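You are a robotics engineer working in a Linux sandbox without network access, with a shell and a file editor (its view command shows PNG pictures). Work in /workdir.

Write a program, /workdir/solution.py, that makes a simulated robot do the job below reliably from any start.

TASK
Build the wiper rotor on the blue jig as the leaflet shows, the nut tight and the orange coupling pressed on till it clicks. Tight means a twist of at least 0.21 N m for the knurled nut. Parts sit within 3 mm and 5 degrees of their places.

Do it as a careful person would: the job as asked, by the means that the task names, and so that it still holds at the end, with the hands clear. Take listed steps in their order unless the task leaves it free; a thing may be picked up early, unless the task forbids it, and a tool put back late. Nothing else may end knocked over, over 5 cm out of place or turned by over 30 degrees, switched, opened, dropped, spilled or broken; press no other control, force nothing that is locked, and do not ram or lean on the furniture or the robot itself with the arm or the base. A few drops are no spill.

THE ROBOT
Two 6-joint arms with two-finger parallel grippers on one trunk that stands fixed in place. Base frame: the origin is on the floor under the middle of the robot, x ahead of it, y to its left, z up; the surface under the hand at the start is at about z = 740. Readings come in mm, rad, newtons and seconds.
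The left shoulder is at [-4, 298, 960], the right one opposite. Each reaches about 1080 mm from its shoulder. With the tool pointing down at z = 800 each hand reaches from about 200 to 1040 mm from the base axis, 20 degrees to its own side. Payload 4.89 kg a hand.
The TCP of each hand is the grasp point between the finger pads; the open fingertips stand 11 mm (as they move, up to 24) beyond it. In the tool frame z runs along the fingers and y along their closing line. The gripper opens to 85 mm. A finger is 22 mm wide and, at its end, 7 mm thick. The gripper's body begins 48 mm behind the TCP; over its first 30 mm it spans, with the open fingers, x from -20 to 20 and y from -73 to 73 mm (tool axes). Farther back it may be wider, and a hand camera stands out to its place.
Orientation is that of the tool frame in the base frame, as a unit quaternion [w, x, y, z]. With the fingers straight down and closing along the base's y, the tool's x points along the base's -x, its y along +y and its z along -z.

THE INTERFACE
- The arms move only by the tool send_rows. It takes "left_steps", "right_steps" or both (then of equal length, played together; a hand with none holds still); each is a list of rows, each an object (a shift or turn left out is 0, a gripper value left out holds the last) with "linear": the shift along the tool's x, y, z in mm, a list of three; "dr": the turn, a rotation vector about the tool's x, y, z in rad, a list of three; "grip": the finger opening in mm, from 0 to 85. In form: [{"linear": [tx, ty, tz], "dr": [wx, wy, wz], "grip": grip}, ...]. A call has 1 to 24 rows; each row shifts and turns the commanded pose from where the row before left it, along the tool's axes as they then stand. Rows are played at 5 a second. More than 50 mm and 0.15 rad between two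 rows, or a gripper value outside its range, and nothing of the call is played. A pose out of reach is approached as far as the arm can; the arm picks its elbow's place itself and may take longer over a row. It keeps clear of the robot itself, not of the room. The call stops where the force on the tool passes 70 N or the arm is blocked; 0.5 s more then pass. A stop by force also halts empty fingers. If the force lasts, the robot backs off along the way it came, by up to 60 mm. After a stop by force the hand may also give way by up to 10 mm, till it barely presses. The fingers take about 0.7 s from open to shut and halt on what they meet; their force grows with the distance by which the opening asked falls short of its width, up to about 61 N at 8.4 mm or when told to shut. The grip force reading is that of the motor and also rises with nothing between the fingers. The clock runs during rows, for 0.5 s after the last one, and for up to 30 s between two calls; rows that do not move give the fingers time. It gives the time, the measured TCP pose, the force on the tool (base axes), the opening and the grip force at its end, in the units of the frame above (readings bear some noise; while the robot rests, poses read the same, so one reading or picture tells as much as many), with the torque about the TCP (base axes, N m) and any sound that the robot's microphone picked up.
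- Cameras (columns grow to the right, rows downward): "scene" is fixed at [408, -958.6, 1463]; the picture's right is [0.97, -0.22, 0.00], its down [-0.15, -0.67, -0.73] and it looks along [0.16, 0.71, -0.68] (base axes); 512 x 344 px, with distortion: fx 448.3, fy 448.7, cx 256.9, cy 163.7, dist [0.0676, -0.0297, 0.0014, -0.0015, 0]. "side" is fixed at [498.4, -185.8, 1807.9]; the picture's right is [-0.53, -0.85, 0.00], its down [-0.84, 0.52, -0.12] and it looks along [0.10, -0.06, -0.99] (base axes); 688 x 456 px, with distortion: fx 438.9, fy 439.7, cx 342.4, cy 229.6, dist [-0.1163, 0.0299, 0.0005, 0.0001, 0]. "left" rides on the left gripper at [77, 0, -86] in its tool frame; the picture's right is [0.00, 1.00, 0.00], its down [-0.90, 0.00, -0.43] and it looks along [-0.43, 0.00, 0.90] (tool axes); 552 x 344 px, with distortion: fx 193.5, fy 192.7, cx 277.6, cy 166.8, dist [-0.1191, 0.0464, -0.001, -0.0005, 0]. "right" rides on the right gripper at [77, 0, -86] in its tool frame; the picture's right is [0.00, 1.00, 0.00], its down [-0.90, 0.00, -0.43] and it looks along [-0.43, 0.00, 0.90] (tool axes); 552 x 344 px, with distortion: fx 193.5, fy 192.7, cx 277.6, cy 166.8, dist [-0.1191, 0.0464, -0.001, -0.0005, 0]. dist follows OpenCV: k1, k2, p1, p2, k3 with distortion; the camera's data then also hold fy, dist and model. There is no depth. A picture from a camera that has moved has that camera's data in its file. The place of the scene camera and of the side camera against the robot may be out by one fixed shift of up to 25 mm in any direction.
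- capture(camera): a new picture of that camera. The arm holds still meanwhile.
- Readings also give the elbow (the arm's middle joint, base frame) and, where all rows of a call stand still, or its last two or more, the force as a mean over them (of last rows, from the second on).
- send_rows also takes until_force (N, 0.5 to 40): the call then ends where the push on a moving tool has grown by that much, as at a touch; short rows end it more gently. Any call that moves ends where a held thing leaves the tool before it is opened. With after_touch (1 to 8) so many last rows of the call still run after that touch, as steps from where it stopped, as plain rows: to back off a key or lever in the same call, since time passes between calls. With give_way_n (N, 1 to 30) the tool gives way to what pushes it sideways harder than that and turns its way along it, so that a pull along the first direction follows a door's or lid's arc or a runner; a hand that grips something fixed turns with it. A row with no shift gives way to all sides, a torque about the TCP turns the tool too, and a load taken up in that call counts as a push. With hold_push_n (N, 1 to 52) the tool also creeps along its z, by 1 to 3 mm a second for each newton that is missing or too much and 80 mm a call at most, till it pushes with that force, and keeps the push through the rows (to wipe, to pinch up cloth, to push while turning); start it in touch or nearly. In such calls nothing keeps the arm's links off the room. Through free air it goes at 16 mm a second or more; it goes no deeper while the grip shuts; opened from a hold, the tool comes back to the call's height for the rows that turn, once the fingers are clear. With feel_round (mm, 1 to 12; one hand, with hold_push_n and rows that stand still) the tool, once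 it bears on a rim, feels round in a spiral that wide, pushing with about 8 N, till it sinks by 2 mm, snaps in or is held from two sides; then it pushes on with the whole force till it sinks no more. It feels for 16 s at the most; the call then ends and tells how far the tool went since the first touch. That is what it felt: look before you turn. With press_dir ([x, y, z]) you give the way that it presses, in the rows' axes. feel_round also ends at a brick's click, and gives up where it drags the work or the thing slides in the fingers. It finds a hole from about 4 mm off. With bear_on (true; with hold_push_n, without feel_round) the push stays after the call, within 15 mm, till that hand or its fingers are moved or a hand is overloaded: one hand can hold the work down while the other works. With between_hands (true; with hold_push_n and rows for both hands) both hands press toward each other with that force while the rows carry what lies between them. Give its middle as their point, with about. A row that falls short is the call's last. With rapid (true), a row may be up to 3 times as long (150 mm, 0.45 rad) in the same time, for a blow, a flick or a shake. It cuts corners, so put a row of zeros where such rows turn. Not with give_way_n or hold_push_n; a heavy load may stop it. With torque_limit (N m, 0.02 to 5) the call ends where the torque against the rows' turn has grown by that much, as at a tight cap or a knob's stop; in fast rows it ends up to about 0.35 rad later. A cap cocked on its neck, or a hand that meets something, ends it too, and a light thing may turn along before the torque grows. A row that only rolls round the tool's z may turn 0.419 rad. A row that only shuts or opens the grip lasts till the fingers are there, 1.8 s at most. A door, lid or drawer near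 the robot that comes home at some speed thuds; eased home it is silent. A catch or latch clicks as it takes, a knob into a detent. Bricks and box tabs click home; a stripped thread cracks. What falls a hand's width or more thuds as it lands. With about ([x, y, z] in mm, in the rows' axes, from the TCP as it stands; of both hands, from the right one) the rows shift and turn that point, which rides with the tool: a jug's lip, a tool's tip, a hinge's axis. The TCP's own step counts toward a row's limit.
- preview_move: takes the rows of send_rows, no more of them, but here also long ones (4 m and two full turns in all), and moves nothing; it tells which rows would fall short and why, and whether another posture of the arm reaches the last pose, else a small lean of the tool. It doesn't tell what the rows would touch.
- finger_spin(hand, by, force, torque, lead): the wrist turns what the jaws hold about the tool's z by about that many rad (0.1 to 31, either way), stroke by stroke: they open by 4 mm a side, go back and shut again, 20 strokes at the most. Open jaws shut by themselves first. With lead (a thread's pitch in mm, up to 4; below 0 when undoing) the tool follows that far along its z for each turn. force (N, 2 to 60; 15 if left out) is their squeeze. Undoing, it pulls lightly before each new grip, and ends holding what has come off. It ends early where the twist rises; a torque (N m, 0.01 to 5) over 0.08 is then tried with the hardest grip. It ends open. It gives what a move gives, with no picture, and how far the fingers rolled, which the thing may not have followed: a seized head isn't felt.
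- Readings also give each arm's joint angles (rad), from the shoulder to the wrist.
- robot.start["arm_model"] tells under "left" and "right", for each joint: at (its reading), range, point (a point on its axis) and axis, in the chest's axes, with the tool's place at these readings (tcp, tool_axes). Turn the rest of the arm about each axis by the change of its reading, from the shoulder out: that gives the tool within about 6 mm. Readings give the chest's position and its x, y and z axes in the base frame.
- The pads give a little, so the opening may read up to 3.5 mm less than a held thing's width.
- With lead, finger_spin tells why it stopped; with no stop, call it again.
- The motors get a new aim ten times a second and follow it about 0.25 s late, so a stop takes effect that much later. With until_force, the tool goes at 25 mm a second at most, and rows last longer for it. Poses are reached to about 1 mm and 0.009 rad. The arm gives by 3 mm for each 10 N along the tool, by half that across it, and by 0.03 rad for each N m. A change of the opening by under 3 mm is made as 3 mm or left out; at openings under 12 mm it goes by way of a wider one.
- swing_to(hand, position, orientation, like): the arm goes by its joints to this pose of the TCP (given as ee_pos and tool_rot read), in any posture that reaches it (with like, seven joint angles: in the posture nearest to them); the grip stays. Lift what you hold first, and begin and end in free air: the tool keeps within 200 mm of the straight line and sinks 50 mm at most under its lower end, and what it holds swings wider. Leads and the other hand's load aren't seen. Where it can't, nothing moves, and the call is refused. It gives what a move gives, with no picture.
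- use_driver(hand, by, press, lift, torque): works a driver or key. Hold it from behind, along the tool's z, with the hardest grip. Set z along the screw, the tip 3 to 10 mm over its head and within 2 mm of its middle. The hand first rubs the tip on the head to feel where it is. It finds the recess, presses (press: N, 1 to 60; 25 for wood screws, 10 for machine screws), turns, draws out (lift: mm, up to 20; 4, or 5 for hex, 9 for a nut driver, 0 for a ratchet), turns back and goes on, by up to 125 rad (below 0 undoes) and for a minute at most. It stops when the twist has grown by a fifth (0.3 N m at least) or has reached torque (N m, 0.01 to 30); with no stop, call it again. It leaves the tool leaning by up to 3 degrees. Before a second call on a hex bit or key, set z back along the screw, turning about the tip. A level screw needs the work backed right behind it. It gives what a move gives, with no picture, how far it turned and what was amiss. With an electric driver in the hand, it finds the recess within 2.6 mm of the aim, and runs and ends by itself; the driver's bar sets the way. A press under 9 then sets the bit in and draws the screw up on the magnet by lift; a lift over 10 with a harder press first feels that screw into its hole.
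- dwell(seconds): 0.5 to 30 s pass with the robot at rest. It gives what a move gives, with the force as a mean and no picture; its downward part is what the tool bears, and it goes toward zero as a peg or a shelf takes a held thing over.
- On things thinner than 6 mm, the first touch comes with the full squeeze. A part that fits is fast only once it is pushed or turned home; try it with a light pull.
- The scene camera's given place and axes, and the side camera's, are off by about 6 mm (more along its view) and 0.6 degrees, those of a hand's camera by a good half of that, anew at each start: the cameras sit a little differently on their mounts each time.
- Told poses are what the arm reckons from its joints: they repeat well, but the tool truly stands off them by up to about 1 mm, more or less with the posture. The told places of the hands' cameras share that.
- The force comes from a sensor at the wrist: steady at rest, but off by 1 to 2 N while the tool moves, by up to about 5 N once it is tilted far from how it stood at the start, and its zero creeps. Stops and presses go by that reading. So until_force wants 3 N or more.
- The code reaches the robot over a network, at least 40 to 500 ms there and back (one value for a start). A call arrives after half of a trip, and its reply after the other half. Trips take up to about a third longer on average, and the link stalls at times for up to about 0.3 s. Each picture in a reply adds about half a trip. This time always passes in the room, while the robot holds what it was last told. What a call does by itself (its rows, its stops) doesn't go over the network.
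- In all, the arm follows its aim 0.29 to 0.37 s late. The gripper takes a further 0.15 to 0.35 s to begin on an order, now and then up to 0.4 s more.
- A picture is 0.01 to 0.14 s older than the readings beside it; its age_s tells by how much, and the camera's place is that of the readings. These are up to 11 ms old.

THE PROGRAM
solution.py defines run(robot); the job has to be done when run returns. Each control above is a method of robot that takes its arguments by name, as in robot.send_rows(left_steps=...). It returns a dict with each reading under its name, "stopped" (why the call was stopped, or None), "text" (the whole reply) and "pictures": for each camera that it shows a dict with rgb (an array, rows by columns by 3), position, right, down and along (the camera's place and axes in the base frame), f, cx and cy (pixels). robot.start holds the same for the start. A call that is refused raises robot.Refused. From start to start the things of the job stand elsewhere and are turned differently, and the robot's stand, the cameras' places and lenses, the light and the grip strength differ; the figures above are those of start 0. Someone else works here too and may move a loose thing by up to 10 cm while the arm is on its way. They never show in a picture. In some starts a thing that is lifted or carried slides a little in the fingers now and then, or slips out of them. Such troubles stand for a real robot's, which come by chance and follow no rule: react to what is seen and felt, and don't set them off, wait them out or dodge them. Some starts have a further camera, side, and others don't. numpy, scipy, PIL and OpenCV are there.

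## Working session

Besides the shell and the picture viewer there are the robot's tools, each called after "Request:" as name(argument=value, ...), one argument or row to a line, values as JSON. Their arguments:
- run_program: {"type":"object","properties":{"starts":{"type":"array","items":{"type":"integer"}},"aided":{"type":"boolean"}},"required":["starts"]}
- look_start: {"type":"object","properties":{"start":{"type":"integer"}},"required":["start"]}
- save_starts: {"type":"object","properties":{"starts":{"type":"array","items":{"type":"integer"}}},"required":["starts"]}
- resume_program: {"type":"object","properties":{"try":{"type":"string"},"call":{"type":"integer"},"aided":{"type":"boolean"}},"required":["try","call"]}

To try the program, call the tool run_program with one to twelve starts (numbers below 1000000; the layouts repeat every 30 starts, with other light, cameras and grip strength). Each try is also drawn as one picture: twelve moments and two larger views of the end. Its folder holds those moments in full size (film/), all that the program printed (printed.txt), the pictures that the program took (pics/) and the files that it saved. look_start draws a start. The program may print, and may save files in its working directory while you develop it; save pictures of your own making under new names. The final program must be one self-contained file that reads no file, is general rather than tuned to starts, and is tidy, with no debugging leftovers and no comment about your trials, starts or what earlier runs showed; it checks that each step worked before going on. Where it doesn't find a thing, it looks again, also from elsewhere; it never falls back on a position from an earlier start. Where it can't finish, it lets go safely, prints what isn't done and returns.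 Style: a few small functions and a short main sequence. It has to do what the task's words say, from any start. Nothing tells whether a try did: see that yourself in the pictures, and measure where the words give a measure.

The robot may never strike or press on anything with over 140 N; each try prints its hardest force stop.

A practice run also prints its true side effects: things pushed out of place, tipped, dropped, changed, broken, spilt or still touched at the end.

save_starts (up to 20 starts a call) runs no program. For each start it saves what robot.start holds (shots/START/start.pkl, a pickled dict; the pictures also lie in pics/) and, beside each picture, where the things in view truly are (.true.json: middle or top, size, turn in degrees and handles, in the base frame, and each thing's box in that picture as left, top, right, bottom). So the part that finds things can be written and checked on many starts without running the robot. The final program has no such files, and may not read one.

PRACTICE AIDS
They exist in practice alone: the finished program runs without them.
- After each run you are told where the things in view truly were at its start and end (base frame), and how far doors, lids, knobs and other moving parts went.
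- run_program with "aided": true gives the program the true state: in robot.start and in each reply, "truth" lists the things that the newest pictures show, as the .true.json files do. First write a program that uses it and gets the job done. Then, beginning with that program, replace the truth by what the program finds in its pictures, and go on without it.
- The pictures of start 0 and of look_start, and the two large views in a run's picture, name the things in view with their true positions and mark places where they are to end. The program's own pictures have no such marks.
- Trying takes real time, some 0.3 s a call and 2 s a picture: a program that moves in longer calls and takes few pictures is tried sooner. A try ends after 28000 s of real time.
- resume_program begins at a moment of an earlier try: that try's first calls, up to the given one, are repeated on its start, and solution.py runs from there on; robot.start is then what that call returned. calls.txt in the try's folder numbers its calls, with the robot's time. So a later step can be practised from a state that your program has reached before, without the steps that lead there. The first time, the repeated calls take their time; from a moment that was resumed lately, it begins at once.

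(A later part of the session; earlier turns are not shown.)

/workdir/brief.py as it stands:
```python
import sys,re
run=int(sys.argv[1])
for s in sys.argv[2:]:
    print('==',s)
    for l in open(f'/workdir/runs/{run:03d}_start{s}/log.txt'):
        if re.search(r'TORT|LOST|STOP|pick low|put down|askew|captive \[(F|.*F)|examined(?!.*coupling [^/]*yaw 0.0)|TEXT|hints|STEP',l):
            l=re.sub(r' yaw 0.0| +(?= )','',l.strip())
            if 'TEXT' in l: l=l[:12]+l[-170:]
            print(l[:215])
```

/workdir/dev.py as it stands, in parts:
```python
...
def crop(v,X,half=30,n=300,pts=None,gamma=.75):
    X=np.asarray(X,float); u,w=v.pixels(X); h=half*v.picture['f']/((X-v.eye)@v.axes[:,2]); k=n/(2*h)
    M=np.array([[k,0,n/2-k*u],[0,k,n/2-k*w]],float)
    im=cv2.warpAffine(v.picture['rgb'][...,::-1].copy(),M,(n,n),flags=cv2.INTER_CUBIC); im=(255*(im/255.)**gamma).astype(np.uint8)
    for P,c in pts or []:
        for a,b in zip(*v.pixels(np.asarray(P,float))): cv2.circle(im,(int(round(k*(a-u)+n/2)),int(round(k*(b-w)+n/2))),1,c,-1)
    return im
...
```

Request:
run_program(
  starts=[130,131,133,134,145],
)

```text
start 130: the program ran to its end; ended at 443 s after 259 calls; force stops 0; side effects: none; picture: runs/031_start130/film.png
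truly, at the start (base frame, mm): rotor shaft middle [477.0, -241.0, 832.0], turned -23.0 degrees; guide rod middle [815.0, -155.0, 811.0], turned -90.0 degrees; thrust bush middle [598.0, -379.0, 746.0], turned 147.0 degrees; wiper roller middle [779.0, -508.0, 756.0], turned 23.0 degrees; wiper roller middle [576.0, -268.0, 756.0], turned 62.0 degrees; wiper roller middle [739.0, -354.0, 756.0], turned -122.0 degrees; guide rod middle [815.0, -200.0, 811.0], turned -90.0 degrees; thrust bush middle [628.0, -67.0, 746.0], turned -22.0 degrees; wiper roller middle [579.0, -122.0, 756.0], turned -62.0 degrees; wiper roller middle [573.0, -214.0, 756.0], turned -78.0 degrees; wiper roller middle [653.0, -419.0, 756.0], turned 125.0 degrees; guide rod middle [815.0, -245.0, 811.0], turned -90.0 degrees; thrust bush middle [767.0, -54.0, 746.0], turned 127.0 degrees; wiper roller middle [809.0, -398.0, 756.0], turned 125.0 degrees; wiper roller middle [616.0, -498.0, 756.0], turned 132.0 degrees; wiper roller middle [603.0, -339.0, 756.0], turned 175.0 degrees
truly, at the end (base frame, mm): rotor shaft middle [330.0, -118.0, 750.0], turned 95.0 degrees; guide rod middle [815.0, -155.0, 811.0], turned -90.0 degrees; thrust bush middle [598.0, -379.0, 746.0], turned 147.0 degrees; wiper roller middle [779.0, -508.0, 756.0], turned 23.0 degrees; wiper roller middle [576.0, -268.0, 756.0], turned 62.0 degrees; wiper roller middle [739.0, -354.0, 756.0], turned -122.0 degrees; guide rod middle [815.0, -200.0, 811.0], turned -90.0 degrees; thrust bush middle [628.0, -67.0, 746.0], turned -22.0 degrees; wiper roller middle [579.0, -122.0, 756.0], turned -62.0 degrees; wiper roller middle [573.0, -214.0, 756.0], turned -78.0 degrees; wiper roller middle [653.0, -419.0, 756.0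], turned 125.0 degrees; guide rod middle [815.0, -245.0, 811.0], turned -90.0 degrees; thrust bush middle [767.0, -54.0, 746.0], turned 127.0 degrees; wiper roller middle [809.0, -398.0, 756.0], turned 125.0 degrees; wiper roller middle [616.0, -498.0, 756.0], turned 132.0 degrees; wiper roller middle [603.0, -339.0, 756.0], turned 175.0 degrees
It seems that the shaft was let fall for practice; looking again.
It seems that the shaft was let fall for practice; looking again.
Stopped: no shaft was found.  Not done: shaft, rod, rod, rod, bush, bush, bush, roller, roller, roller, roller, roller, roller, roller, roller, roller, spider, disc, nut, coupling

start 131: the program ran to its end; ended at 815 s after 530 calls; force stops 0; side effects: none; picture: runs/031_start131/film.png
truly, at the start (base frame, mm): rotor shaft middle [405.0, 12.0, 832.0], turned 66.0 degrees; guide rod middle [715.0, -255.0, 811.0], turned -90.0 degrees; thrust bush middle [702.0, -178.0, 746.0], turned -41.0 degrees; wiper roller middle [360.0, -311.0, 756.0], turned -67.0 degrees; wiper roller middle [615.0, -525.0, 756.0], turned 138.0 degrees; wiper roller middle [358.0, -408.0, 756.0], turned 66.0 degrees; guide rod middle [715.0, -300.0, 811.0], turned -90.0 degrees; thrust bush middle [504.0, -518.0, 746.0], turned 11.0 degrees; wiper roller middle [445.0, -263.0, 756.0], turned 23.0 degrees; wiper roller middle [446.0, -536.0, 756.0], turned 167.0 degrees; wiper roller middle [499.0, -577.0, 756.0], turned 154.0 degrees; guide rod middle [715.0, -345.0, 811.0], turned -90.0 degrees; thrust bush middle [629.0, -442.0, 746.0], turned 144.0 degrees; wiper roller middle [579.0, -646.0, 756.0], turned -22.0 degrees; wiper roller middle [572.0, -395.0, 756.0], turned -48.0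 degrees; wiper roller middle [719.0, -464.0, 756.0], turned 119.0 degrees
truly, at the end (base frame, mm): rotor shaft middle [569.0, -290.0, 842.0], turned 30.0 degrees; guide rod middle [715.0, -255.0, 811.0], turned -90.0 degrees; thrust bush middle [702.0, -178.0, 746.0], turned -41.0 degrees; wiper roller middle [360.0, -311.0, 756.0], turned -67.0 degrees; wiper roller middle [615.0, -525.0, 756.0], turned 138.0 degrees; wiper roller middle [358.0, -408.0, 756.0], turned 66.0 degrees; guide rod middle [715.0, -300.0, 811.0], turned -90.0 degrees; thrust bush middle [504.0, -518.0, 746.0], turned 11.0 degrees; wiper roller middle [445.0, -263.0, 756.0], turned 23.0 degrees; wiper roller middle [446.0, -536.0, 756.0], turned 167.0 degrees; wiper roller middle [499.0, -577.0, 756.0], turned 154.0 degrees; guide rod middle [715.0, -345.0, 811.0], turned -90.0 degrees; thrust bush middle [629.0, -442.0, 746.0], turned 144.0 degrees; wiper roller middle [579.0, -646.0, 756.0], turned -22.0 degrees; wiper roller middle [572.0, -395.0, 756.0], turned -48.0 degrees; wiper roller middle [719.0, -464.0, 756.0], turned 119.0 degrees
It seems that the shaft was let fall for practice; looking again.
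It seems that the shaft was let fall for practice; looking again.
It seems that the shaft was let fall for practice; looking again.
It seems that the shaft was let fall for practice; looking again.
It seems that the shaft did not go into its place; looking again.
Stopped: practice ends here.  Not done: rod, rod, rod, bush, bush, bush, roller, roller, roller, roller, roller, roller, roller, roller, roller, spider, disc, nut, coupling

start 133: the program ran to its end; ended at 754 s after 418 calls; force stops 0; side effects: none; picture: runs/031_start133/film.png
truly, at the start (base frame, mm): rotor shaft middle [425.0, -97.0, 832.0], turned -117.0 degrees; guide rod middle [815.0, -155.0, 811.0], turned -90.0 degrees; thrust bush middle [750.0, -435.0, 746.0], turned 75.0 degrees; wiper roller middle [634.0, -116.0, 756.0], turned 88.0 degrees; wiper roller middle [685.0, -378.0, 756.0], turned -16.0 degrees; wiper roller middle [808.0, -398.0, 756.0], turned -107.0 degrees; guide rod middle [815.0, -200.0, 811.0], turned -90.0 degrees; thrust bush middle [768.0, -208.0, 746.0], turned -20.0 degrees; wiper roller middle [631.0, -477.0, 756.0], turned 161.0 degrees; wiper roller middle [748.0, -329.0, 756.0], turned -177.0 degrees; wiper roller middle [534.0, -480.0, 756.0], turned 79.0 degrees; guide rod middle [815.0, -245.0, 811.0], turned -90.0 degrees; thrust bush middle [763.0, -369.0, 746.0], turned 165.0 degrees; wiper roller middle [433.0, -284.0, 756.0], turned 107.0 degrees; wiper roller middle [721.0, -623.0, 756.0], turned -126.0 degrees; wiper roller middle [710.0, -515.0, 756.0], turned 77.0 degrees
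truly, at the end (base frame, mm): rotor shaft middle [451.0, -128.0, 771.0], turned -111.0 degrees; guide rod middle [815.0, -155.0, 811.0], turned -90.0 degrees; thrust bush middle [750.0, -435.0, 746.0], turned 75.0 degrees; wiper roller middle [582.0, -81.0, 756.0], turned -174.0 degrees; wiper roller middle [685.0, -378.0, 756.0], turned -16.0 degrees; wiper roller middle [808.0, -398.0, 756.0], turned -107.0 degrees; guide rod middle [815.0, -200.0, 811.0], turned -90.0 degrees; thrust bush middle [744.0, -60.0, 746.0], turned 6.0 degrees; wiper roller middle [631.0, -477.0, 756.0], turned 161.0 degrees; wiper roller middle [748.0, -329.0, 756.0], turned -177.0 degrees; wiper roller middle [534.0, -480.0, 756.0], turned 79.0 degrees; guide rod middle [815.0, -245.0, 811.0], turned -90.0 degrees; thrust bush middle [763.0, -369.0, 746.0], turned 165.0 degrees; wiper roller middle [433.0, -284.0, 756.0], turned 107.0 degrees; wiper roller middle [721.0, -623.0, 756.0], turned -126.0 degrees; wiper roller middle [710.0, -515.0, 756.0], turned 77.0 degrees
It seems that the bush slipped out of the fingers; looking again.
It seems that the shaft was let fall for practice; looking again.
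It seems that the shaft is no longer where it was; looking again.
It seems that the shaft was let fall for practice; looking again.
Stopped: no shaft was found.  Not done: shaft, rod, rod, rod, bush, bush, bush, roller, roller, roller, roller, roller, roller, roller, roller, roller, spider, disc, nut, coupling

start 134: the program crashed; ended at 310 s after 199 calls; force stops 0; side effects: none; picture: runs/031_start134/film.png
truly, at the start (base frame, mm): rotor shaft middle [360.0, -231.0, 832.0], turned 24.0 degrees; guide rod middle [715.0, -205.0, 811.0], turned -90.0 degrees; thrust bush middle [437.0, -354.0, 746.0], turned 115.0 degrees; wiper roller middle [519.0, -496.0, 756.0], turned -68.0 degrees; wiper roller middle [563.0, -357.0, 756.0], turned -48.0 degrees; wiper roller middle [617.0, -526.0, 756.0], turned 66.0 degrees; guide rod middle [715.0, -250.0, 811.0], turned -90.0 degrees; thrust bush middle [610.0, -434.0, 746.0], turned 133.0 degrees; wiper roller middle [489.0, -354.0, 756.0], turned -157.0 degrees; wiper roller middle [383.0, -443.0, 756.0], turned -15.0 degrees; wiper roller middle [461.0, -218.0, 756.0], turned 84.0 degrees; guide rod middle [715.0, -295.0, 811.0], turned -90.0 degrees; thrust bush middle [480.0, -301.0, 746.0], turned 85.0 degrees; wiper roller middle [651.0, -336.0, 756.0], turned 15.0 degrees; wiper roller middle [469.0, -586.0, 756.0], turned 84.0 degrees; wiper roller middle [667.0, -507.0, 756.0], turned 56.0 degrees
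truly, at the end (base frame, mm): rotor shaft middle [440.0, -388.0, 841.0], turned 25.0 degrees; guide rod middle [715.0, -205.0, 811.0], turned -90.0 degrees; thrust bush middle [433.0, -355.0, 746.0], turned 114.0 degrees; wiper roller middle [519.0, -496.0, 756.0], turned -68.0 degrees; wiper roller middle [563.0, -357.0, 756.0], turned -48.0 degrees; wiper roller middle [617.0, -526.0, 756.0], turned 66.0 degrees; guide rod middle [715.0, -250.0, 811.0], turned -90.0 degrees; thrust bush middle [610.0, -434.0, 746.0], turned 133.0 degrees; wiper roller middle [489.0, -354.0, 756.0], turned -157.0 degrees; wiper roller middle [383.0, -443.0, 756.0], turned -15.0 degrees; wiper roller middle [461.0, -218.0, 756.0], turned 84.0 degrees; guide rod middle [715.0, -295.0, 811.0], turned -90.0 degrees; thrust bush middle [480.0, -301.0, 746.0], turned 85.0 degrees; wiper roller middle [651.0, -336.0, 756.0], turned 15.0 degrees; wiper roller middle [469.0, -586.0, 756.0], turned 84.0 degrees; wiper roller middle [667.0, -507.0, 756.0], turned 56.0 degrees
It seems that the shaft was let fall for practice; looking again.
It seems that the hand did not get to its place; looking again.
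It seems that the hand did not get to its place; looking again.
It seems that the hand did not get to its place; looking again.
It seems that the hand did not get to its place; looking again.
It seems that the hand did not get to its place; looking again.
It seems that the hand did not get to its place; looking again.
It seems that the hand did not get to its place; looking again.
It seems that the hand did not get to its place; looking again.
It seems that the hand did not get to its place; looking again.
Stopped: the shaft could not be fitted.  Not done: shaft, rod, rod, rod, bush, bush, bush, roller, roller, roller, roller, roller, roller, roller, roller, roller, spider, disc, nut, coupling
While clearing up, the hand did not get to its place.
While clearing up, the hand did not get to its place.
Traceback (most recent call last):
  File "solution.py", line 1469, in run
    tag("end"); bench.arm.look_from(at(bench.jig.xy - (120, 0), TABLE + 330), 0)  # DBG
                ~~~~~~~~~~~~~~~~~~~^^^^^^^^^^^^^^^^^^^^^^^^^^^^^^^^^^^^^^^^^^^^^
  File "solution.py", line 204, in look_from
    self.travel(pos, yaw, tilt)
    ~~~~~~~~~~~^^^^^^^^^^^^^^^^
  File "solution.py", line 168, in travel
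    self.rise(height)
    ~~~~~~~~~^^^^^^^^
  File "solution.py", line 160, in rise
    self.go(at(self.aim, z), step=step)
    ~~~~~~~^^^^^^^^^^^^^^^^^^^^^^^^^^^^
  File "solution.py", line 156, in go
    raise Lost("the hand did not get to its place")
<run_path>.Lost: the hand did not get to its place

start 145: the program ran to its end; ended at 395 s after 252 calls; force stops 0; side effects: none; picture: runs/031_start145/film.png
truly, at the start (base frame, mm): rotor shaft middle [596.0, 52.0, 832.0], turned -97.0 degrees; guide rod middle [865.0, -255.0, 811.0], turned -90.0 degrees; thrust bush middle [651.0, -487.0, 746.0], turned -34.0 degrees; wiper roller middle [701.0, -441.0, 756.0], turned 129.0 degrees; wiper roller middle [781.0, -443.0, 756.0], turned -98.0 degrees; wiper roller middle [640.0, -419.0, 756.0], turned -145.0 degrees; guide rod middle [865.0, -300.0, 811.0], turned -90.0 degrees; thrust bush middle [664.0, -562.0, 746.0], turned 125.0 degrees; wiper roller middle [812.0, -388.0, 756.0], turned 46.0 degrees; wiper roller middle [905.0, -608.0, 756.0], turned -37.0 degrees; wiper roller middle [699.0, -653.0, 756.0], turned -148.0 degrees; guide rod middle [865.0, -345.0, 811.0], turned -90.0 degrees; thrust bush middle [788.0, -500.0, 746.0], turned 150.0 degrees; wiper roller middle [634.0, -280.0, 756.0], turned 35.0 degrees; wiper roller middle [844.0, -619.0, 756.0], turned 36.0 degrees; wiper roller middle [589.0, -347.0, 756.0], turned -120.0 degrees
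truly, at the end (base frame, mm): rotor shaft middle [734.0, -305.0, 851.0], turned -90.0 degrees; guide rod middle [865.0, -255.0, 811.0], turned -90.0 degrees; thrust bush middle [651.0, -487.0, 746.0], turned -34.0 degrees; wiper roller middle [701.0, -441.0, 756.0], turned 129.0 degrees; wiper roller middle [781.0, -443.0, 756.0], turned -98.0 degrees; wiper roller middle [640.0, -419.0, 756.0], turned -145.0 degrees; guide rod middle [865.0, -300.0, 811.0], turned -90.0 degrees; thrust bush middle [664.0, -562.0, 746.0], turned 125.0 degrees; wiper roller middle [812.0, -388.0, 756.0], turned 46.0 degrees; wiper roller middle [905.0, -608.0, 756.0], turned -37.0 degrees; wiper roller middle [699.0, -653.0, 756.0], turned -148.0 degrees; guide rod middle [865.0, -345.0, 811.0], turned -90.0 degrees; thrust bush middle [788.0, -500.0, 746.0], turned 150.0 degrees; wiper roller middle [634.0, -280.0, 756.0], turned 35.0 degrees; wiper roller middle [844.0, -619.0, 756.0], turned 36.0 degrees; wiper roller middle [589.0, -347.0, 756.0], turned -120.0 degrees
It seems that the shaft was let fall for practice; looking again.
It seems that the shaft was let fall for practice; looking again.
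It seems that the shaft was let fall for practice; looking again.
It seems that the shaft was let fall for practice; looking again.
Stopped: practice ends here.  Not done: rod, rod, rod, bush, bush, bush, roller, roller, roller, roller, roller, roller, roller, roller, roller, spider, disc, nut, coupling
```

```bash
cd /workdir && python3 brief.py 31 130 133 145 131; echo; sed -n 18,70p runs/031_start134/log.txt | cut -c1-260
```

```text
== 130
#50 STEP 0 shaft None 72.2
#57 put down disc upright [664.71, 38.67] 30.0 58.65
#74 TORTURE shaft [675.4, -202.0, 954.9]
#74 LOST the shaft was let fall for practice
#150 askew shaft/A [ 661.2 -171.9] yaw 115.0 sc 0.67
#156 put down shaft upright [464.71, -181.33] 15.0 99.0
#158 TORTURE shaft [465.0, -181.7, 956.4]
#158 LOST the shaft was let fall for practice
#234 askew coupling [ 399.3 -448.6] sc 0.81
#252 askew coupling [ 399.3 -448.6] sc 0.81
#252 STOPPED no shaft was found
== 133
#50 STEP 0 shaft None 81.4
#58 put down roller upright [584.84, -78.77] 30.0 23.51
#73 put down bush upright [744.84, -58.77] 15.0 33.95
#74 LOST the bush slipped out of the fingers
#120 put down bush upright [744.84, -58.77] 15.0 33.0
#135 put down disc upright [524.84, 201.23] 45.0 56.91
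#150 put down coupling upright [604.84, -338.77] -7.5 36.0
#167 TORTURE shaft [609.7, -170.9, 956.3]
#167 LOST the shaft was let fall for practice
#243 askew shaft/A [ 538.8 -148.6] yaw 110.0 sc 0.65
#249 put down shaft upright [464.84, -158.77] 15.0 99.0
#261 LOST the shaft is no longer where it was
#317 TORTURE shaft [586.0, -181.1, 953.6]
#317 LOST the shaft was let fall for practice
#393 askew coupling [ 604.4 -338.1] sc 0.77
#411 askew coupling [ 604.4 -338.1] sc 0.77
#411 STOPPED no shaft was found
== 145
#49 STEP 0 shaft None 80.1
#58 TORTURE shaft [663.8, -144.9, 956.3]
#58 LOST the shaft was let fall for practice
#114 TORTURE shaft [673.9, -171.5, 955.7]
#114 LOST the shaft was let fall for practice
#170 TORTURE shaft [696.5, -211.6, 955.9]
#170 LOST the shaft was let fall for practice
#226 TORTURE shaft [725.6, -299.5, 956.7]
#226 LOST the shaft was let fall for practice
#245 STOPPED practice ends here
== 131
#50 STEP 0 shaft None 81.1
#59 TORTURE shaft [461.8, -80.8, 954.0]
#59 LOST the shaft was let fall for practice
#115 TORTURE shaft [553.1, -258.1, 954.9]
#115 LOST the shaft was let fall for practice
#191 askew shaft/A [ 539. -184.9] yaw 5.0 sc 0.65
#197 put down shaft upright [445.19, -140.55] 22.5 99.0
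#199 TORTURE shaft [444.9, -141.2, 954.5]
#199 LOST the shaft was let fall for practice
#255 TORTURE shaft [575.9, -300.6, 955.9]
#255 LOST the shaft was let fall for practice
#331 askew shaft/A [ 495.3 -226. ] yaw 10.0 sc 0.66
#337 put down shaft upright [445.19, -140.55] 22.5 99.0
#363 captive [False, False]
#371 captive [False, False]
#379 captive [False, False]
#387 captive [False, False]
#395 captive [False, False]
#403 captive [False, False]
#411 captive [False, False]
#419 captive [False, False]
#427 captive [False, False]
#435 captive [False, False]
#443 captive [False, False]
#444 LOST the shaft did not go into its place
#444 put down shaft upright [445.19, -140.55] 22.5 99.0
#523 STOPPED practice ends here

#106 examined [703.87, -596.25] 850.0 coupling/L [ 703.4 -597.1] yaw 139.6 sc 0.36 coupling [ 703.5 -596.6] yaw 0.0 sc 0.82 coupling [ 703.5 -596.6] yaw 0.0 sc 0.82
#121 stem [432.83, -34.45] 0.17
#121 found rod [ 715.9 -249.5] yaw 0.0 sc 0.60 rod [ 715.9 -204.5] yaw 0.0 sc 0.62 rod [ 715.9 -294.5] yaw 0.0 sc 0.58 spider [432.8 -34.4] yaw 81.0 sc 0.93 disc [633.9 -78.4] yaw 0.0 sc 0.84 roller [ 563.4 -357.4] yaw 0.0 sc 0.97 roller [ 489.9 -354.4] yaw 0.
#135 examined [703.84, -596.76] 850.0 coupling/L [ 703.4 -596.4] yaw 220.0 sc 0.34 coupling [ 703.4 -596.6] yaw 0.0 sc 0.74 coupling [ 703.4 -596.6] yaw 0.0 sc 0.74
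#135 askew shaft/L [ 442.1 -386.1] yaw 296.0 sc 0.60
#135 hints
#153 hints
#153 pick low shaft/L [ 442.1 -386.1] yaw 296.0 sc 0.60 [437.41, -376.4, 768.03] 476 15 -75 16.0
#157     right [437.4, -377.1, 772.9] F [-0.2, -0.3, 0.1] w 29.6 [] stopped in row 8 (right hand): TOUCH
#158 gripped [437.3, -376.6, 773.9] [-0.11, -0.2, 5.87] 16.8 44.7 [1.1, -1.1, 2.6]
#160 put down shaft upright [385.35, -669.91] -60.0 76.37
#161     TEXT time: 266.5 | left_ee_pos: [420.4, 519.6, 1079.8] | left_tool_rot: [0.0, 0.0, 1.0, 0.0] | left_ft_force: [0.2, 0.5, -0.7] | left_ft_torque: [-0.08, 0.0, -0.04] | left_grip_width: 85.2 | left_grip_force: 0.0 | left_joint angles: [-0.637, -0.339, 0
#162     TEXT time: 267.4 | left_ee_pos: [420.3, 519.7, 1079.8] | left_tool_rot: [0.0, 0.0, 1.0, 0.0] | left_ft_force: [0.1, 0.5, -0.3] | left_ft_torque: [-0.08, 0.01, -0.04] | left_grip_width: 85.2 | left_grip_force: 0.0 | left_joint angles: [-0.637, -0.339, 
#163     TEXT time: 268.2 | left_ee_pos: [420.3, 519.7, 1079.8] | left_tool_rot: [0.0, 0.0, 1.0, 0.0] | left_ft_force: [0.3, 0.4, -0.5] | left_ft_torque: [-0.07, 0.03, -0.03] | left_grip_width: 85.2 | left_grip_force: 0.0 | left_joint angles: [-0.637, -0.339, 
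#163 LOST the hand did not get to its place
#163 put down shaft upright [385.35, -669.91] -60.0 76.37
#164     TEXT time: 269.7 | left_ee_pos: [420.3, 519.7, 1079.8] | left_tool_rot: [0.0, 0.0, 1.0, 0.0] | left_ft_force: [0.0, 0.3, -0.4] | left_ft_torque: [-0.06, -0.03, -0.04] | left_grip_width: 85.2 | left_grip_force: 0.1 | left_joint angles: [-0.637, -0.339,
#165     TEXT time: 270.6 | left_ee_pos: [420.3, 519.7, 1079.8] | left_tool_rot: [0.0, 0.0, 1.0, 0.0] | left_ft_force: [0.1, 0.5, -0.3] | left_ft_torque: [-0.08, 0.0, -0.04] | left_grip_width: 85.2 | left_grip_force: 0.0 | left_joint angles: [-0.637, -0.339, 0
#166     TEXT time: 271.5 | left_ee_pos: [420.4, 519.7, 1079.8] | left_tool_rot: [0.0, 0.0, 1.0, 0.0] | left_ft_force: [0.4, 0.5, -0.4] | left_ft_torque: [-0.09, 0.03, -0.03] | left_grip_width: 85.2 | left_grip_force: 0.2 | left_joint angles: [-0.637, -0.339, 
#166 LOST the hand did not get to its place
#166 put down shaft upright [385.35, -669.91] -60.0 76.37
#167     TEXT time: 272.9 | left_ee_pos: [420.4, 519.7, 1079.8] | left_tool_rot: [0.0, 0.0, 1.0, 0.0] | left_ft_force: [0.1, 0.0, -0.5] | left_ft_torque: [0.0, -0.01, -0.03] | left_grip_width: 85.2 | left_grip_force: 0.1 | left_joint angles: [-0.637, -0.339, 0
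#168     TEXT time: 273.8 | left_ee_pos: [420.3, 519.7, 1079.8] | left_tool_rot: [0.0, 0.0, 1.0, 0.0] | left_ft_force: [-0.1, 0.7, -0.8] | left_ft_torque: [-0.1, -0.03, -0.03] | left_grip_width: 85.2 | left_grip_force: 0.1 | left_joint angles: [-0.637, -0.339,
#169     TEXT time: 274.7 | left_ee_pos: [420.3, 519.7, 1079.8] | left_tool_rot: [0.0, 0.0, 1.0, 0.0] | left_ft_force: [0.0, 0.4, -0.4] | left_ft_torque: [-0.05, -0.03, -0.04] | left_grip_width: 85.2 | left_grip_force: 0.0 | left_joint angles: [-0.637, -0.339,
#169 LOST the hand did not get to its place
#169 put down shaft upright [385.35, -669.91] -60.0 76.37
#170     TEXT time: 276.1 | left_ee_pos: [420.4, 519.7, 1079.8] | left_tool_rot: [0.0, 0.0, 1.0, 0.0] | left_ft_force: [-0.1, 0.3, -0.4] | left_ft_torque: [-0.04, -0.03, -0.03] | left_grip_width: 85.2 | left_grip_force: 0.1 | left_joint angles: [-0.637, -0.339
#171     TEXT time: 277.0 | left_ee_pos: [420.3, 519.7, 1079.8] | left_tool_rot: [0.0, 0.0, 1.0, 0.0] | left_ft_force: [0.1, 0.4, -0.5] | left_ft_torque: [-0.06, 0.0, -0.03] | left_grip_width: 85.2 | left_grip_force: 0.2 | left_joint angles: [-0.637, -0.339, 0
#172     TEXT time: 277.9 | left_ee_pos: [420.3, 519.7, 1079.8] | left_tool_rot: [0.0, 0.0, 1.0, 0.0] | left_ft_force: [0.0, 0.5, -0.3] | left_ft_torque: [-0.08, -0.01, -0.05] | left_grip_width: 85.2 | left_grip_force: 0.1 | left_joint angles: [-0.637, -0.339,
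#172 LOST the hand did not get to its place
#172 put down shaft upright [385.35, -669.91] -60.0 76.37
#173     TEXT time: 279.4 | left_ee_pos: [420.3, 519.7, 1079.8] | left_tool_rot: [0.0, 0.0, 1.0, 0.0] | left_ft_force: [0.1, 0.4, -0.8] | left_ft_torque: [-0.07, 0.0, -0.03] | left_grip_width: 85.2 | left_grip_force: 0.0 | left_joint angles: [-0.637, -0.339, 0
#174     TEXT time: 280.2 | left_ee_pos: [420.4, 519.7, 1079.8] | left_tool_rot: [0.0, 0.0, 1.0, 0.0] | left_ft_force: [0.2, 0.5, -0.7] | left_ft_torque: [-0.08, 0.0, -0.03] | left_grip_width: 85.2 | left_grip_force: 0.0 | left_joint angles: [-0.637, -0.339, 0
#175     TEXT time: 281.1 | left_ee_pos: [420.3, 519.7, 1079.8] | left_tool_rot: [0.0, 0.0, 1.0, 0.0] | left_ft_force: [-0.1, 0.4, -0.5] | left_ft_torque: [-0.07, -0.04, -0.04] | left_grip_width: 85.2 | left_grip_force: 0.1 | left_joint angles: [-0.637, -0.339
#175 LOST the hand did not get to its place
#175 put down shaft upright [385.35, -669.91] -60.0 76.37
#176     TEXT time: 282.6 | left_ee_pos: [420.3, 519.7, 1079.8] | left_tool_rot: [0.0, 0.0, 1.0, 0.0] | left_ft_force: [0.3, 0.5, -0.7] | left_ft_torque: [-0.08, 0.02, -0.04] | left_grip_width: 85.2 | left_grip_force: 0.2 | left_joint angles: [-0.637, -0.339, 
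#177     TEXT time: 283.5 | left_ee_pos: [420.3, 519.7, 1079.8] | left_tool_rot: [0.0, 0.0, 1.0, 0.0] | left_ft_force: [-0.1, 0.3, -0.5] | left_ft_torque: [-0.06, -0.03, -0.04] | left_grip_width: 85.2 | left_grip_force: 0.2 | left_joint angles: [-0.637, -0.339
#178     TEXT time: 284.4 | left_ee_pos: [420.3, 519.7, 1079.8] | left_tool_rot: [0.0, 0.0, 1.0, 0.0] | left_ft_force: [0.5, 0.2, -0.3] | left_ft_torque: [-0.05, 0.05, -0.04] | left_grip_width: 85.2 | left_grip_force: 0.0 | left_joint angles: [-0.637, -0.339, 
#178 LOST the hand did not get to its place
#178 put down shaft upright [385.35, -669.91] -60.0 76.37
#179     TEXT time: 285.8 | left_ee_pos: [420.3, 519.7, 1079.8] | left_tool_rot: [0.0, 0.0, 1.0, 0.0] | left_ft_force: [-0.2, 0.5, -0.1] | left_ft_torque: [-0.07, -0.05, -0.04] | left_grip_width: 85.2 | left_grip_force: 0.1 | left_joint angles: [-0.637, -0.339
#180     TEXT time: 286.6 | left_ee_pos: [420.3, 519.7, 1079.8] | left_tool_rot: [0.0, 0.0, 1.0, 0.0] | left_ft_force: [0.2, 0.2, -0.2] | left_ft_torque: [-0.03, 0.0, -0.03] | left_grip_width: 85.2 | left_grip_force: 0.1 | left_joint angles: [-0.637, -0.339, 0
#181     TEXT time: 287.6 | left_ee_pos: [420.3, 519.7, 1079.8] | left_tool_rot: [0.0, 0.0, 1.0, 0.0] | left_ft_force: [0.1, 0.4, -0.3] | left_ft_torque: [-0.06, -0.01, -0.04] | left_grip_width: 85.2 | left_grip_force: 0.2 | left_joint angles: [-0.637, -0.339,
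#181 LOST the hand did not get to its place
#181 put down shaft upright [385.35, -669.91] -60.0 76.37
#182     TEXT time: 289.0 | left_ee_pos: [420.3, 519.7, 1079.8] | left_tool_rot: [0.0, 0.0, 1.0, 0.0] | left_ft_force: [-0.2, 0.1, -0.5] | left_ft_torque: [-0.02, -0.05, -0.04] | left_grip_width: 85.2 | left_grip_force: 0.0 | left_joint angles: [-0.637, -0.339
#183     TEXT time: 289.9 | left_ee_pos: [420.3, 519.7, 1079.8] | left_tool_rot: [0.0, 0.0, 1.0, 0.0] | left_ft_force: [-0.3, 0.3, -0.2] | left_ft_torque: [-0.04, -0.06, -0.04] | left_grip_width: 85.2 | left_grip_force: 0.0 | left_joint angles: [-0.637, -0.339
#184     TEXT time: 290.8 | left_ee_pos: [420.3, 519.7, 1079.8] | left_tool_rot: [0.0, 0.0, 1.0, 0.0] | left_ft_force: [0.1, 0.6, -0.2] | left_ft_torque: [-0.08, 0.0, -0.04] | left_grip_width: 85.2 | left_grip_force: 0.2 | left_joint angles: [-0.637, -0.339, 0
#184 LOST the hand did not get to its place
#184 put down shaft upright [385.35, -669.91] -60.0 76.37
#185     TEXT time: 292.3 | left_ee_pos: [420.3, 519.7, 1079.8] | left_tool_rot: [0.0, 0.0, 1.0, 0.0] | left_ft_force: [0.3, 0.5, -0.2] | left_ft_torque: [-0.07, 0.01, -0.04] | left_grip_width: 85.2 | left_grip_force: 0.0 | left_joint angles: [-0.637, -0.339, 
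#186     TEXT time: 293.2 | left_ee_pos: [420.3, 519.7, 1079.8] | left_tool_rot: [0.0, 0.0, 1.0, 0.0] | left_ft_force: [0.1, 0.2, -0.1] | left_ft_torque: [-0.04, 0.0, -0.05] | left_grip_width: 85.2 | left_grip_force: 0.1 | left_joint angles: [-0.637, -0.339, 0
```

View /workdir/runs/031_start134/film.png

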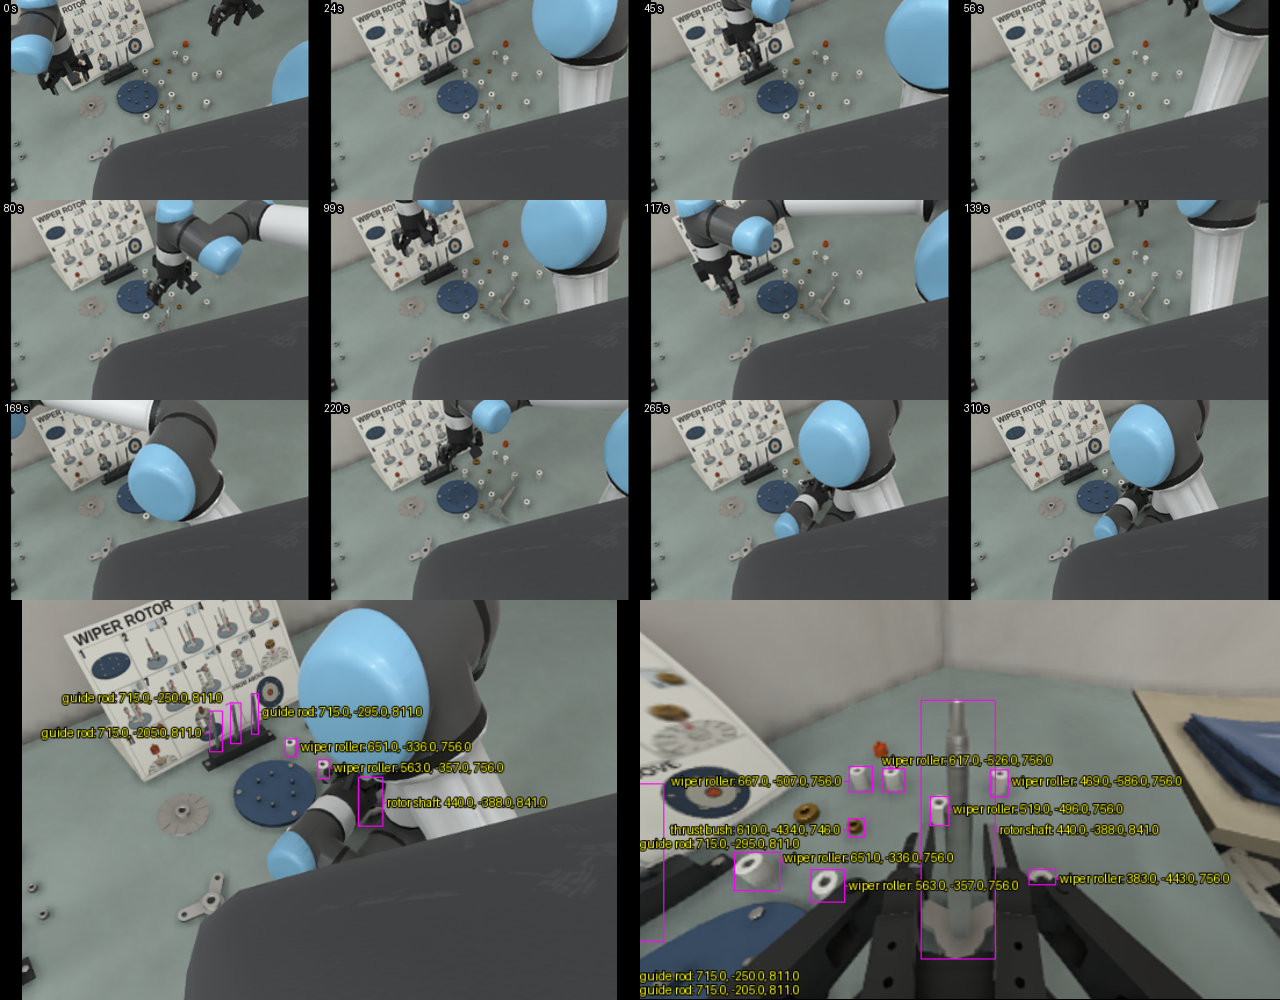

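```bash
cd /workdir && grep -m1 TEXT runs/031_start134/log.txt | sed 's/.*right_ee_pos/right_ee_pos/'; sed -n 155,163p runs/031_start134/calls.txt; echo; sed -n '/#156/,$p' runs/031_start130/log.txt | cut -c1-200 | grep -v examined; echo; sed -n '/#317/,$p' runs/031_start133/log.txt | cut -c1-200| grep -v examined; echo; sed -n '/#337/,/#372/p' runs/031_start131/log.txt | cut -c1-200; cat t42.py
```

```text
right_ee_pos: [436.6, -378.9, 878.1] | right_tool_rot: [0.329, 0.667, -0.429, 0.512] | right_ft_force: [0.1, 1.6, -6.2] | right_ft_torque: [-0.27, -0.07, -0.08] | right_grip_width: 16.8 | right_grip_force: 44.6 | right_joint angles: [0.375, 0.593, 0.0, 2.505, 3.297, 2.875, -1.777] | right_elbow: [279.0, -327.0, 1311.9] | right hand out of reach, approached as far as the arm can: row 1 (row 1: the arm would meet the robot's body; short by 10.0 mm and 0.105 rad) | right joints allow a turn about the tool's z of: [0.0, 0.0] | chest position: [0.3, -0.1, 959.8] | chest axes: [[1.0, 0.0, -0.0001], [0.0, 1.0, 0.0001], [0.0001, -0.0001, 1.0]]
155 251.4 s send_rows
156 255.3 s send_rows
157 257.6 s send_rows
158 259.4 s send_rows
159 261.7 s send_rows
160 265.0 s send_rows
161 266.5 s send_rows
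162 267.4 s send_rows
163 268.2 s send_rows

#156 gripped [662.1, -175.3, 918.5] [0.95, -3.39, -4.5] 14.0 47.4 [0.5, -6.8, 3.1]
#156 put down shaft upright [464.71, -181.33] 15.0 99.0
#158 TORTURE shaft [465.0, -181.7, 956.4]
#158 LOST the shaft was let fall for practice
#169 in place shaft [-1.09, -0.57] -0.73 0.32
#169 stem [674.71, -201.33] 0.17
#177 in place shaft [1.05, 0.38] -0.54 0.27
#177 tips
#192 stem [512.85, 39.25] 0.13
#192 found rod [ 815.  -201.4] yaw 0.0 sc 0.69 rod [ 814.9 -156.4] yaw 0.0 sc 0.71 rod [ 815.1 -246.4] yaw 0.0 sc 0.69 spider [512.9  39.2] yaw 81.6 sc 0.90 disc [665.7  37.7] yaw 0.0 sc 0.86 disc [ 9
#220 stem [513.25, 39.51] 0.16
#220 found rod [ 815.  -201.4] yaw 0.0 sc 0.64 rod [ 814.9 -156.4] yaw 0.0 sc 0.67 rod [ 815.1 -246.4] yaw 0.0 sc 0.62 spider [513.3  39.5] yaw 81.8 sc 0.90 disc [665.7  39.2] yaw 0.0 sc 0.89 disc [ 9
#234 askew coupling [ 399.3 -448.6] yaw 0.0 sc 0.81
#252 askew coupling [ 399.3 -448.6] yaw 0.0 sc 0.81
#252 
#252 STOPPED no shaft was found

#317 TORTURE shaft [586.0, -181.1, 953.6]
#317 LOST the shaft was let fall for practice
#328 in place shaft [0.53, 1.17] -1.34 0.29
#336 in place shaft [0.74, -1.09] 0.74 0.25
#336 tips
#351 stem [634.16, 73.8] 0.12
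#351 found rod [ 815.3 -198.3] yaw 0.0 sc 0.70 rod [ 815.3 -153.3] yaw 0.0 sc 0.68 rod [ 815.4 -243.3] yaw 0.0 sc 0.71 spider [634.2  73.8] yaw 10.7 sc 0.88 disc [523.3 200.7] yaw 0.0 sc 0.76 disc [ 9
#379 stem [634.11, 74.37] 0.19
#379 found rod [ 815.3 -198.3] yaw 0.0 sc 0.65 rod [ 815.3 -153.3] yaw 0.0 sc 0.67 rod [ 815.4 -243.3] yaw 0.0 sc 0.62 spider [634.1  74.4] yaw 10.3 sc 0.92 disc [523.3 200.7] yaw 0.0 sc 0.86 roller [
#393 askew coupling [ 604.4 -338.1] yaw 0.0 sc 0.77
#411 askew coupling [ 604.4 -338.1] yaw 0.0 sc 0.77
#411 
#411 STOPPED no shaft was found

#337 gripped [495.9, -226.7, 906.3] [0.6, -0.67, -4.7] 11.6 58.8 [0.4, -1.2, 2.3]
#337 put down shaft upright [445.19, -140.55] 22.5 99.0
#342     right [445.4, -140.7, 898.3] F [-1.1, -0.2, -5.2] w 11.6 [] stopped in row 12 (right hand): TOUCH
#342 lowered [445.84, -141.26, 739.3] aim [445.19, -140.55] 736.0
#349 hover shaft [447.19, -141.28] [1.99, -0.73] 0.33 yaw 22.5 tilt 0
#352 gripped [447.2, -140.9, 899.1] [0.01, 0.38, 0.1] 11.6 58.9 [-0.8, -0.3, -0.4]
#352 present shaft -0.07 99.0
#358     right [575.7, -300.0, 921.1] F [-0.5, 0.4, -2.2] w 11.6 [] stopped in row 8 (right hand): TOUCH
#358 lowered [576.33, -299.36, 762.1] aim [575.19, -300.55] 748.0
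#363 captive [False, False]
#366     right [577.8, -300.3, 920.9] F [-0.4, -0.1, -5.4] w 11.6 [] stopped in row 5 (right hand): TOUCH
#366 lowered [578.43, -299.34, 761.9] aim [577.19, -300.55] 748.0
#371 captive [False, False]
#374     right [573.9, -300.4, 921.1] F [-0.5, -0.4, -5.3] w 11.6 [] stopped in row 4 (right hand): TOUCH
#374 lowered [573.9, -301.04, 762.1] aim [573.19, -300.54] 748.0
#379 captive [False, False]
#382     right [576.0, -298.2, 921.0] F [-1.2, -0.7, -2.6] w 11.6 [] stopped in row 5 (right hand): TOUCH
#382 lowered [576.32, -298.84, 762.0] aim [575.2, -298.55] 748.0
#387 captive [False, False]
#390     right [575.8, -302.7, 921.0] F [-0.5, -0.5, -5.5] w 11.6 [] stopped in row 5 (right hand): TOUCH
#390 lowered [576.12, -303.34, 762.0] aim [575.19, -302.55] 748.0
#395 captive [False, False]
#398     right [578.5, -300.8, 920.9] F [-0.5, -0.6, -5.4] w 11.6 [] stopped in row 4 (right hand): TOUCH
#398 lowered [578.82, -301.12, 761.9] aim [578.69, -300.55] 748.0
#403 captive [False, False]
#406     right [571.5, -300.4, 921.2] F [-0.4, -0.2, -4.6] w 11.6 [] stopped in row 4 (right hand): TOUCH
#406 lowered [571.5, -300.72, 762.2] aim [571.69, -300.54] 748.0
#411 captive [False, False]
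#414     right [577.7, -298.0, 920.9] F [-0.3, -0.4, -5.2] w 11.6 [] stopped in row 5 (right hand): TOUCH
#414 lowered [577.7, -298.32, 761.9] aim [577.67, -298.07] 748.0
#419 captive [False, False]
#422     right [573.0, -302.5, 920.9] F [-0.4, -0.8, -5.1] w 11.6 [] stopped in row 4 (right hand): TOUCH
#422 lowered [572.04, -302.19, 761.9] aim [572.72, -303.02] 748.0
#427 captive [False, False]
#430     right [572.9, -298.0, 921.1] F [-0.6, -0.3, -5.2] w 11.6 [] stopped in row 4 (right hand): TOUCH
#430 lowered [571.63, -298.96, 762.11] aim [572.72, -298.07] 748.0
#435 captive [False, False]
#438     right [577.7, -303.6, 920.7] F [-0.6, -0.3, -5.6] w 11.6 [] stopped in row 5 (right hand): TOUCH
#438 lowered [576.74, -302.97, 761.7] aim [577.67, -303.02] 748.0
#443 captive [False, False]
#444 LOST the shaft did not go into its place
#444 put down shaft upright [445.19, -140.55] 22.5 99.0
#449     right [445.9, -140.2, 902.6] F [-0.8, -0.6, -4.6] w 11.6 [] stopped in row 12 (right hand): TOUCH
#449 lowered [445.9, -140.2, 743.6] aim [445.19, -140.55] 736.0
#462 in place shaft [-0.52, -0.93] -0.45 0.23
#470 in place shaft [-1.24, -0.35] 0.72 0.2
#470 tips
#485 stem [444.64, -142.1] 0.63
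#485 stem [616.24, 45.71] 0.19
#485 found rod [ 715.4 -300.1] yaw 0.0 sc 0.66 rod [ 715.2 -255.1] yaw 0.0 sc 0.66 rod [ 715.5 -345.1] yaw 0.0 sc 0.67 shaft [ 444.6 -142.1] yaw 38.3 sc 0.71 spider [616.2  45.7] yaw 43.8 sc 0.63 disc
#498 examined [682.55, -563.06] 850.0 coupling/L [ 682.4 -563.5] yaw 255.8 sc 0.37 coupling [ 682.2 -563.3] yaw 0.0 sc 0.83 coupling [ 682.2 -563.3] yaw 0.0 sc 0.83
#502 hover shaft [445.02, -141.28] [0.39, 0.82] 0.62 yaw 22.5 tilt 0
#505 gripped [445.4, -141.4, 898.9] [0.38, -0.12, -0.1] 11.6 57.8 [-0.4, -1.1, 0.1]
#505 present shaft -16.52 97.21
#511     right [575.5, -301.0, 909.2] F [-0.4, -0.8, -5.1] w 11.6 [] stopped in row 9 (right hand): TOUCH
#511 lowered [575.23, -300.64, 750.2] aim [575.19, -300.55] 748.0
#523 in place shaft [-0.4, 0.52] -0.57 0.39
#523 stem [575.19, -300.55] 0.68
#523 tips
#523 
#523 STOPPED practice ends here
from dev import *
import re,time
def bench_of(run,s,done):
    b=fakebench(s); L=open(f'runs/{run:03d}_start{s}/log.txt').read().splitlines()
    r=[l for l in L if ' rack ' in l][0]
    g=lambda n:(lambda m:Part(n,np.array([float(m[1]),float(m[2])]),float(m[3])))(re.search(n+r' \[ *([-\d.]+) +([-\d.]+) *\] yaw ([-\d.]+)',r))
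    b.jig,b.rack,b.leaflet=g('jig'),g('rack'),g('leaflet'); b.done=done
    f=[l for l in L if ' found ' in l][-1]; b.loose=[]
    for n,x,y,yaw,sc in re.findall(r'(\w+) \[ *([-\d.]+) +([-\d.]+) *\] yaw ([-\d.]+) sc ([-\d.]+)',f):
        p=Part(n,np.array([float(x),float(y)]),float(yaw),float(sc),TABLE+4*(n=='rod'))
        if p.score>(0.5 if n=='rod' else .33) and np.linalg.norm(p.xy-b.jig.xy)>85 and in_the_open(b,p) and missing(b)[n]: b.loose.append(p)
    return b
def last(L,tag,n): return [lview(l) for l in L if l['tag'] and l['tag'][0]==tag][-n:]
if __name__=='__main__':
  for s,name,done in ((122,'shaft',0),(145,'shaft',0),(123,'rod',3),(127,'rod',3),(125,'disc',17),(128,'disc',17)):
    L=looks(26,s); b=bench_of(26,s,done); b.loose=[p for p in b.loose if p.name!=name or name=='rod']; print(s,name,'missing',missing(b),'jig',b.jig.xy)
    for tag,n in (('survey',14),('round',6)):
        V=last(L,tag,n)
        if not V: continue
        ob=b.obstacles(); ob=ob[ob[:,3]>JIG_TOP+17]; t=time.time()
        V=[v.without(ob) for v in V]; low,high=b.jig.xy-(372,750),b.jig.xy+(368,490)
        H=(find_lying if name=='rod' else find_raised)(V,name,low,high)
        print('  ',tag,'%.0fs'%(time.time()-t),[((h.xy-b.jig.xy).round().tolist(),int(h.yaw),h.floor-TABLE,round(float(h.score),2)) for h in H if in_the_open(b,h)][:5])
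```

```bash
cd /workdir && python3 -c "
from PIL import Image
ims=[Image.open(f'runs/031_start{s}/film.png').crop((0,600,1280,1000)) for s in (130,133)]
o=Image.new('RGB',(1280,800))
for k,i in enumerate(ims): o.paste(i,(0,400*k))
o.save('v/a.png')"
```

```text
(no output)
```

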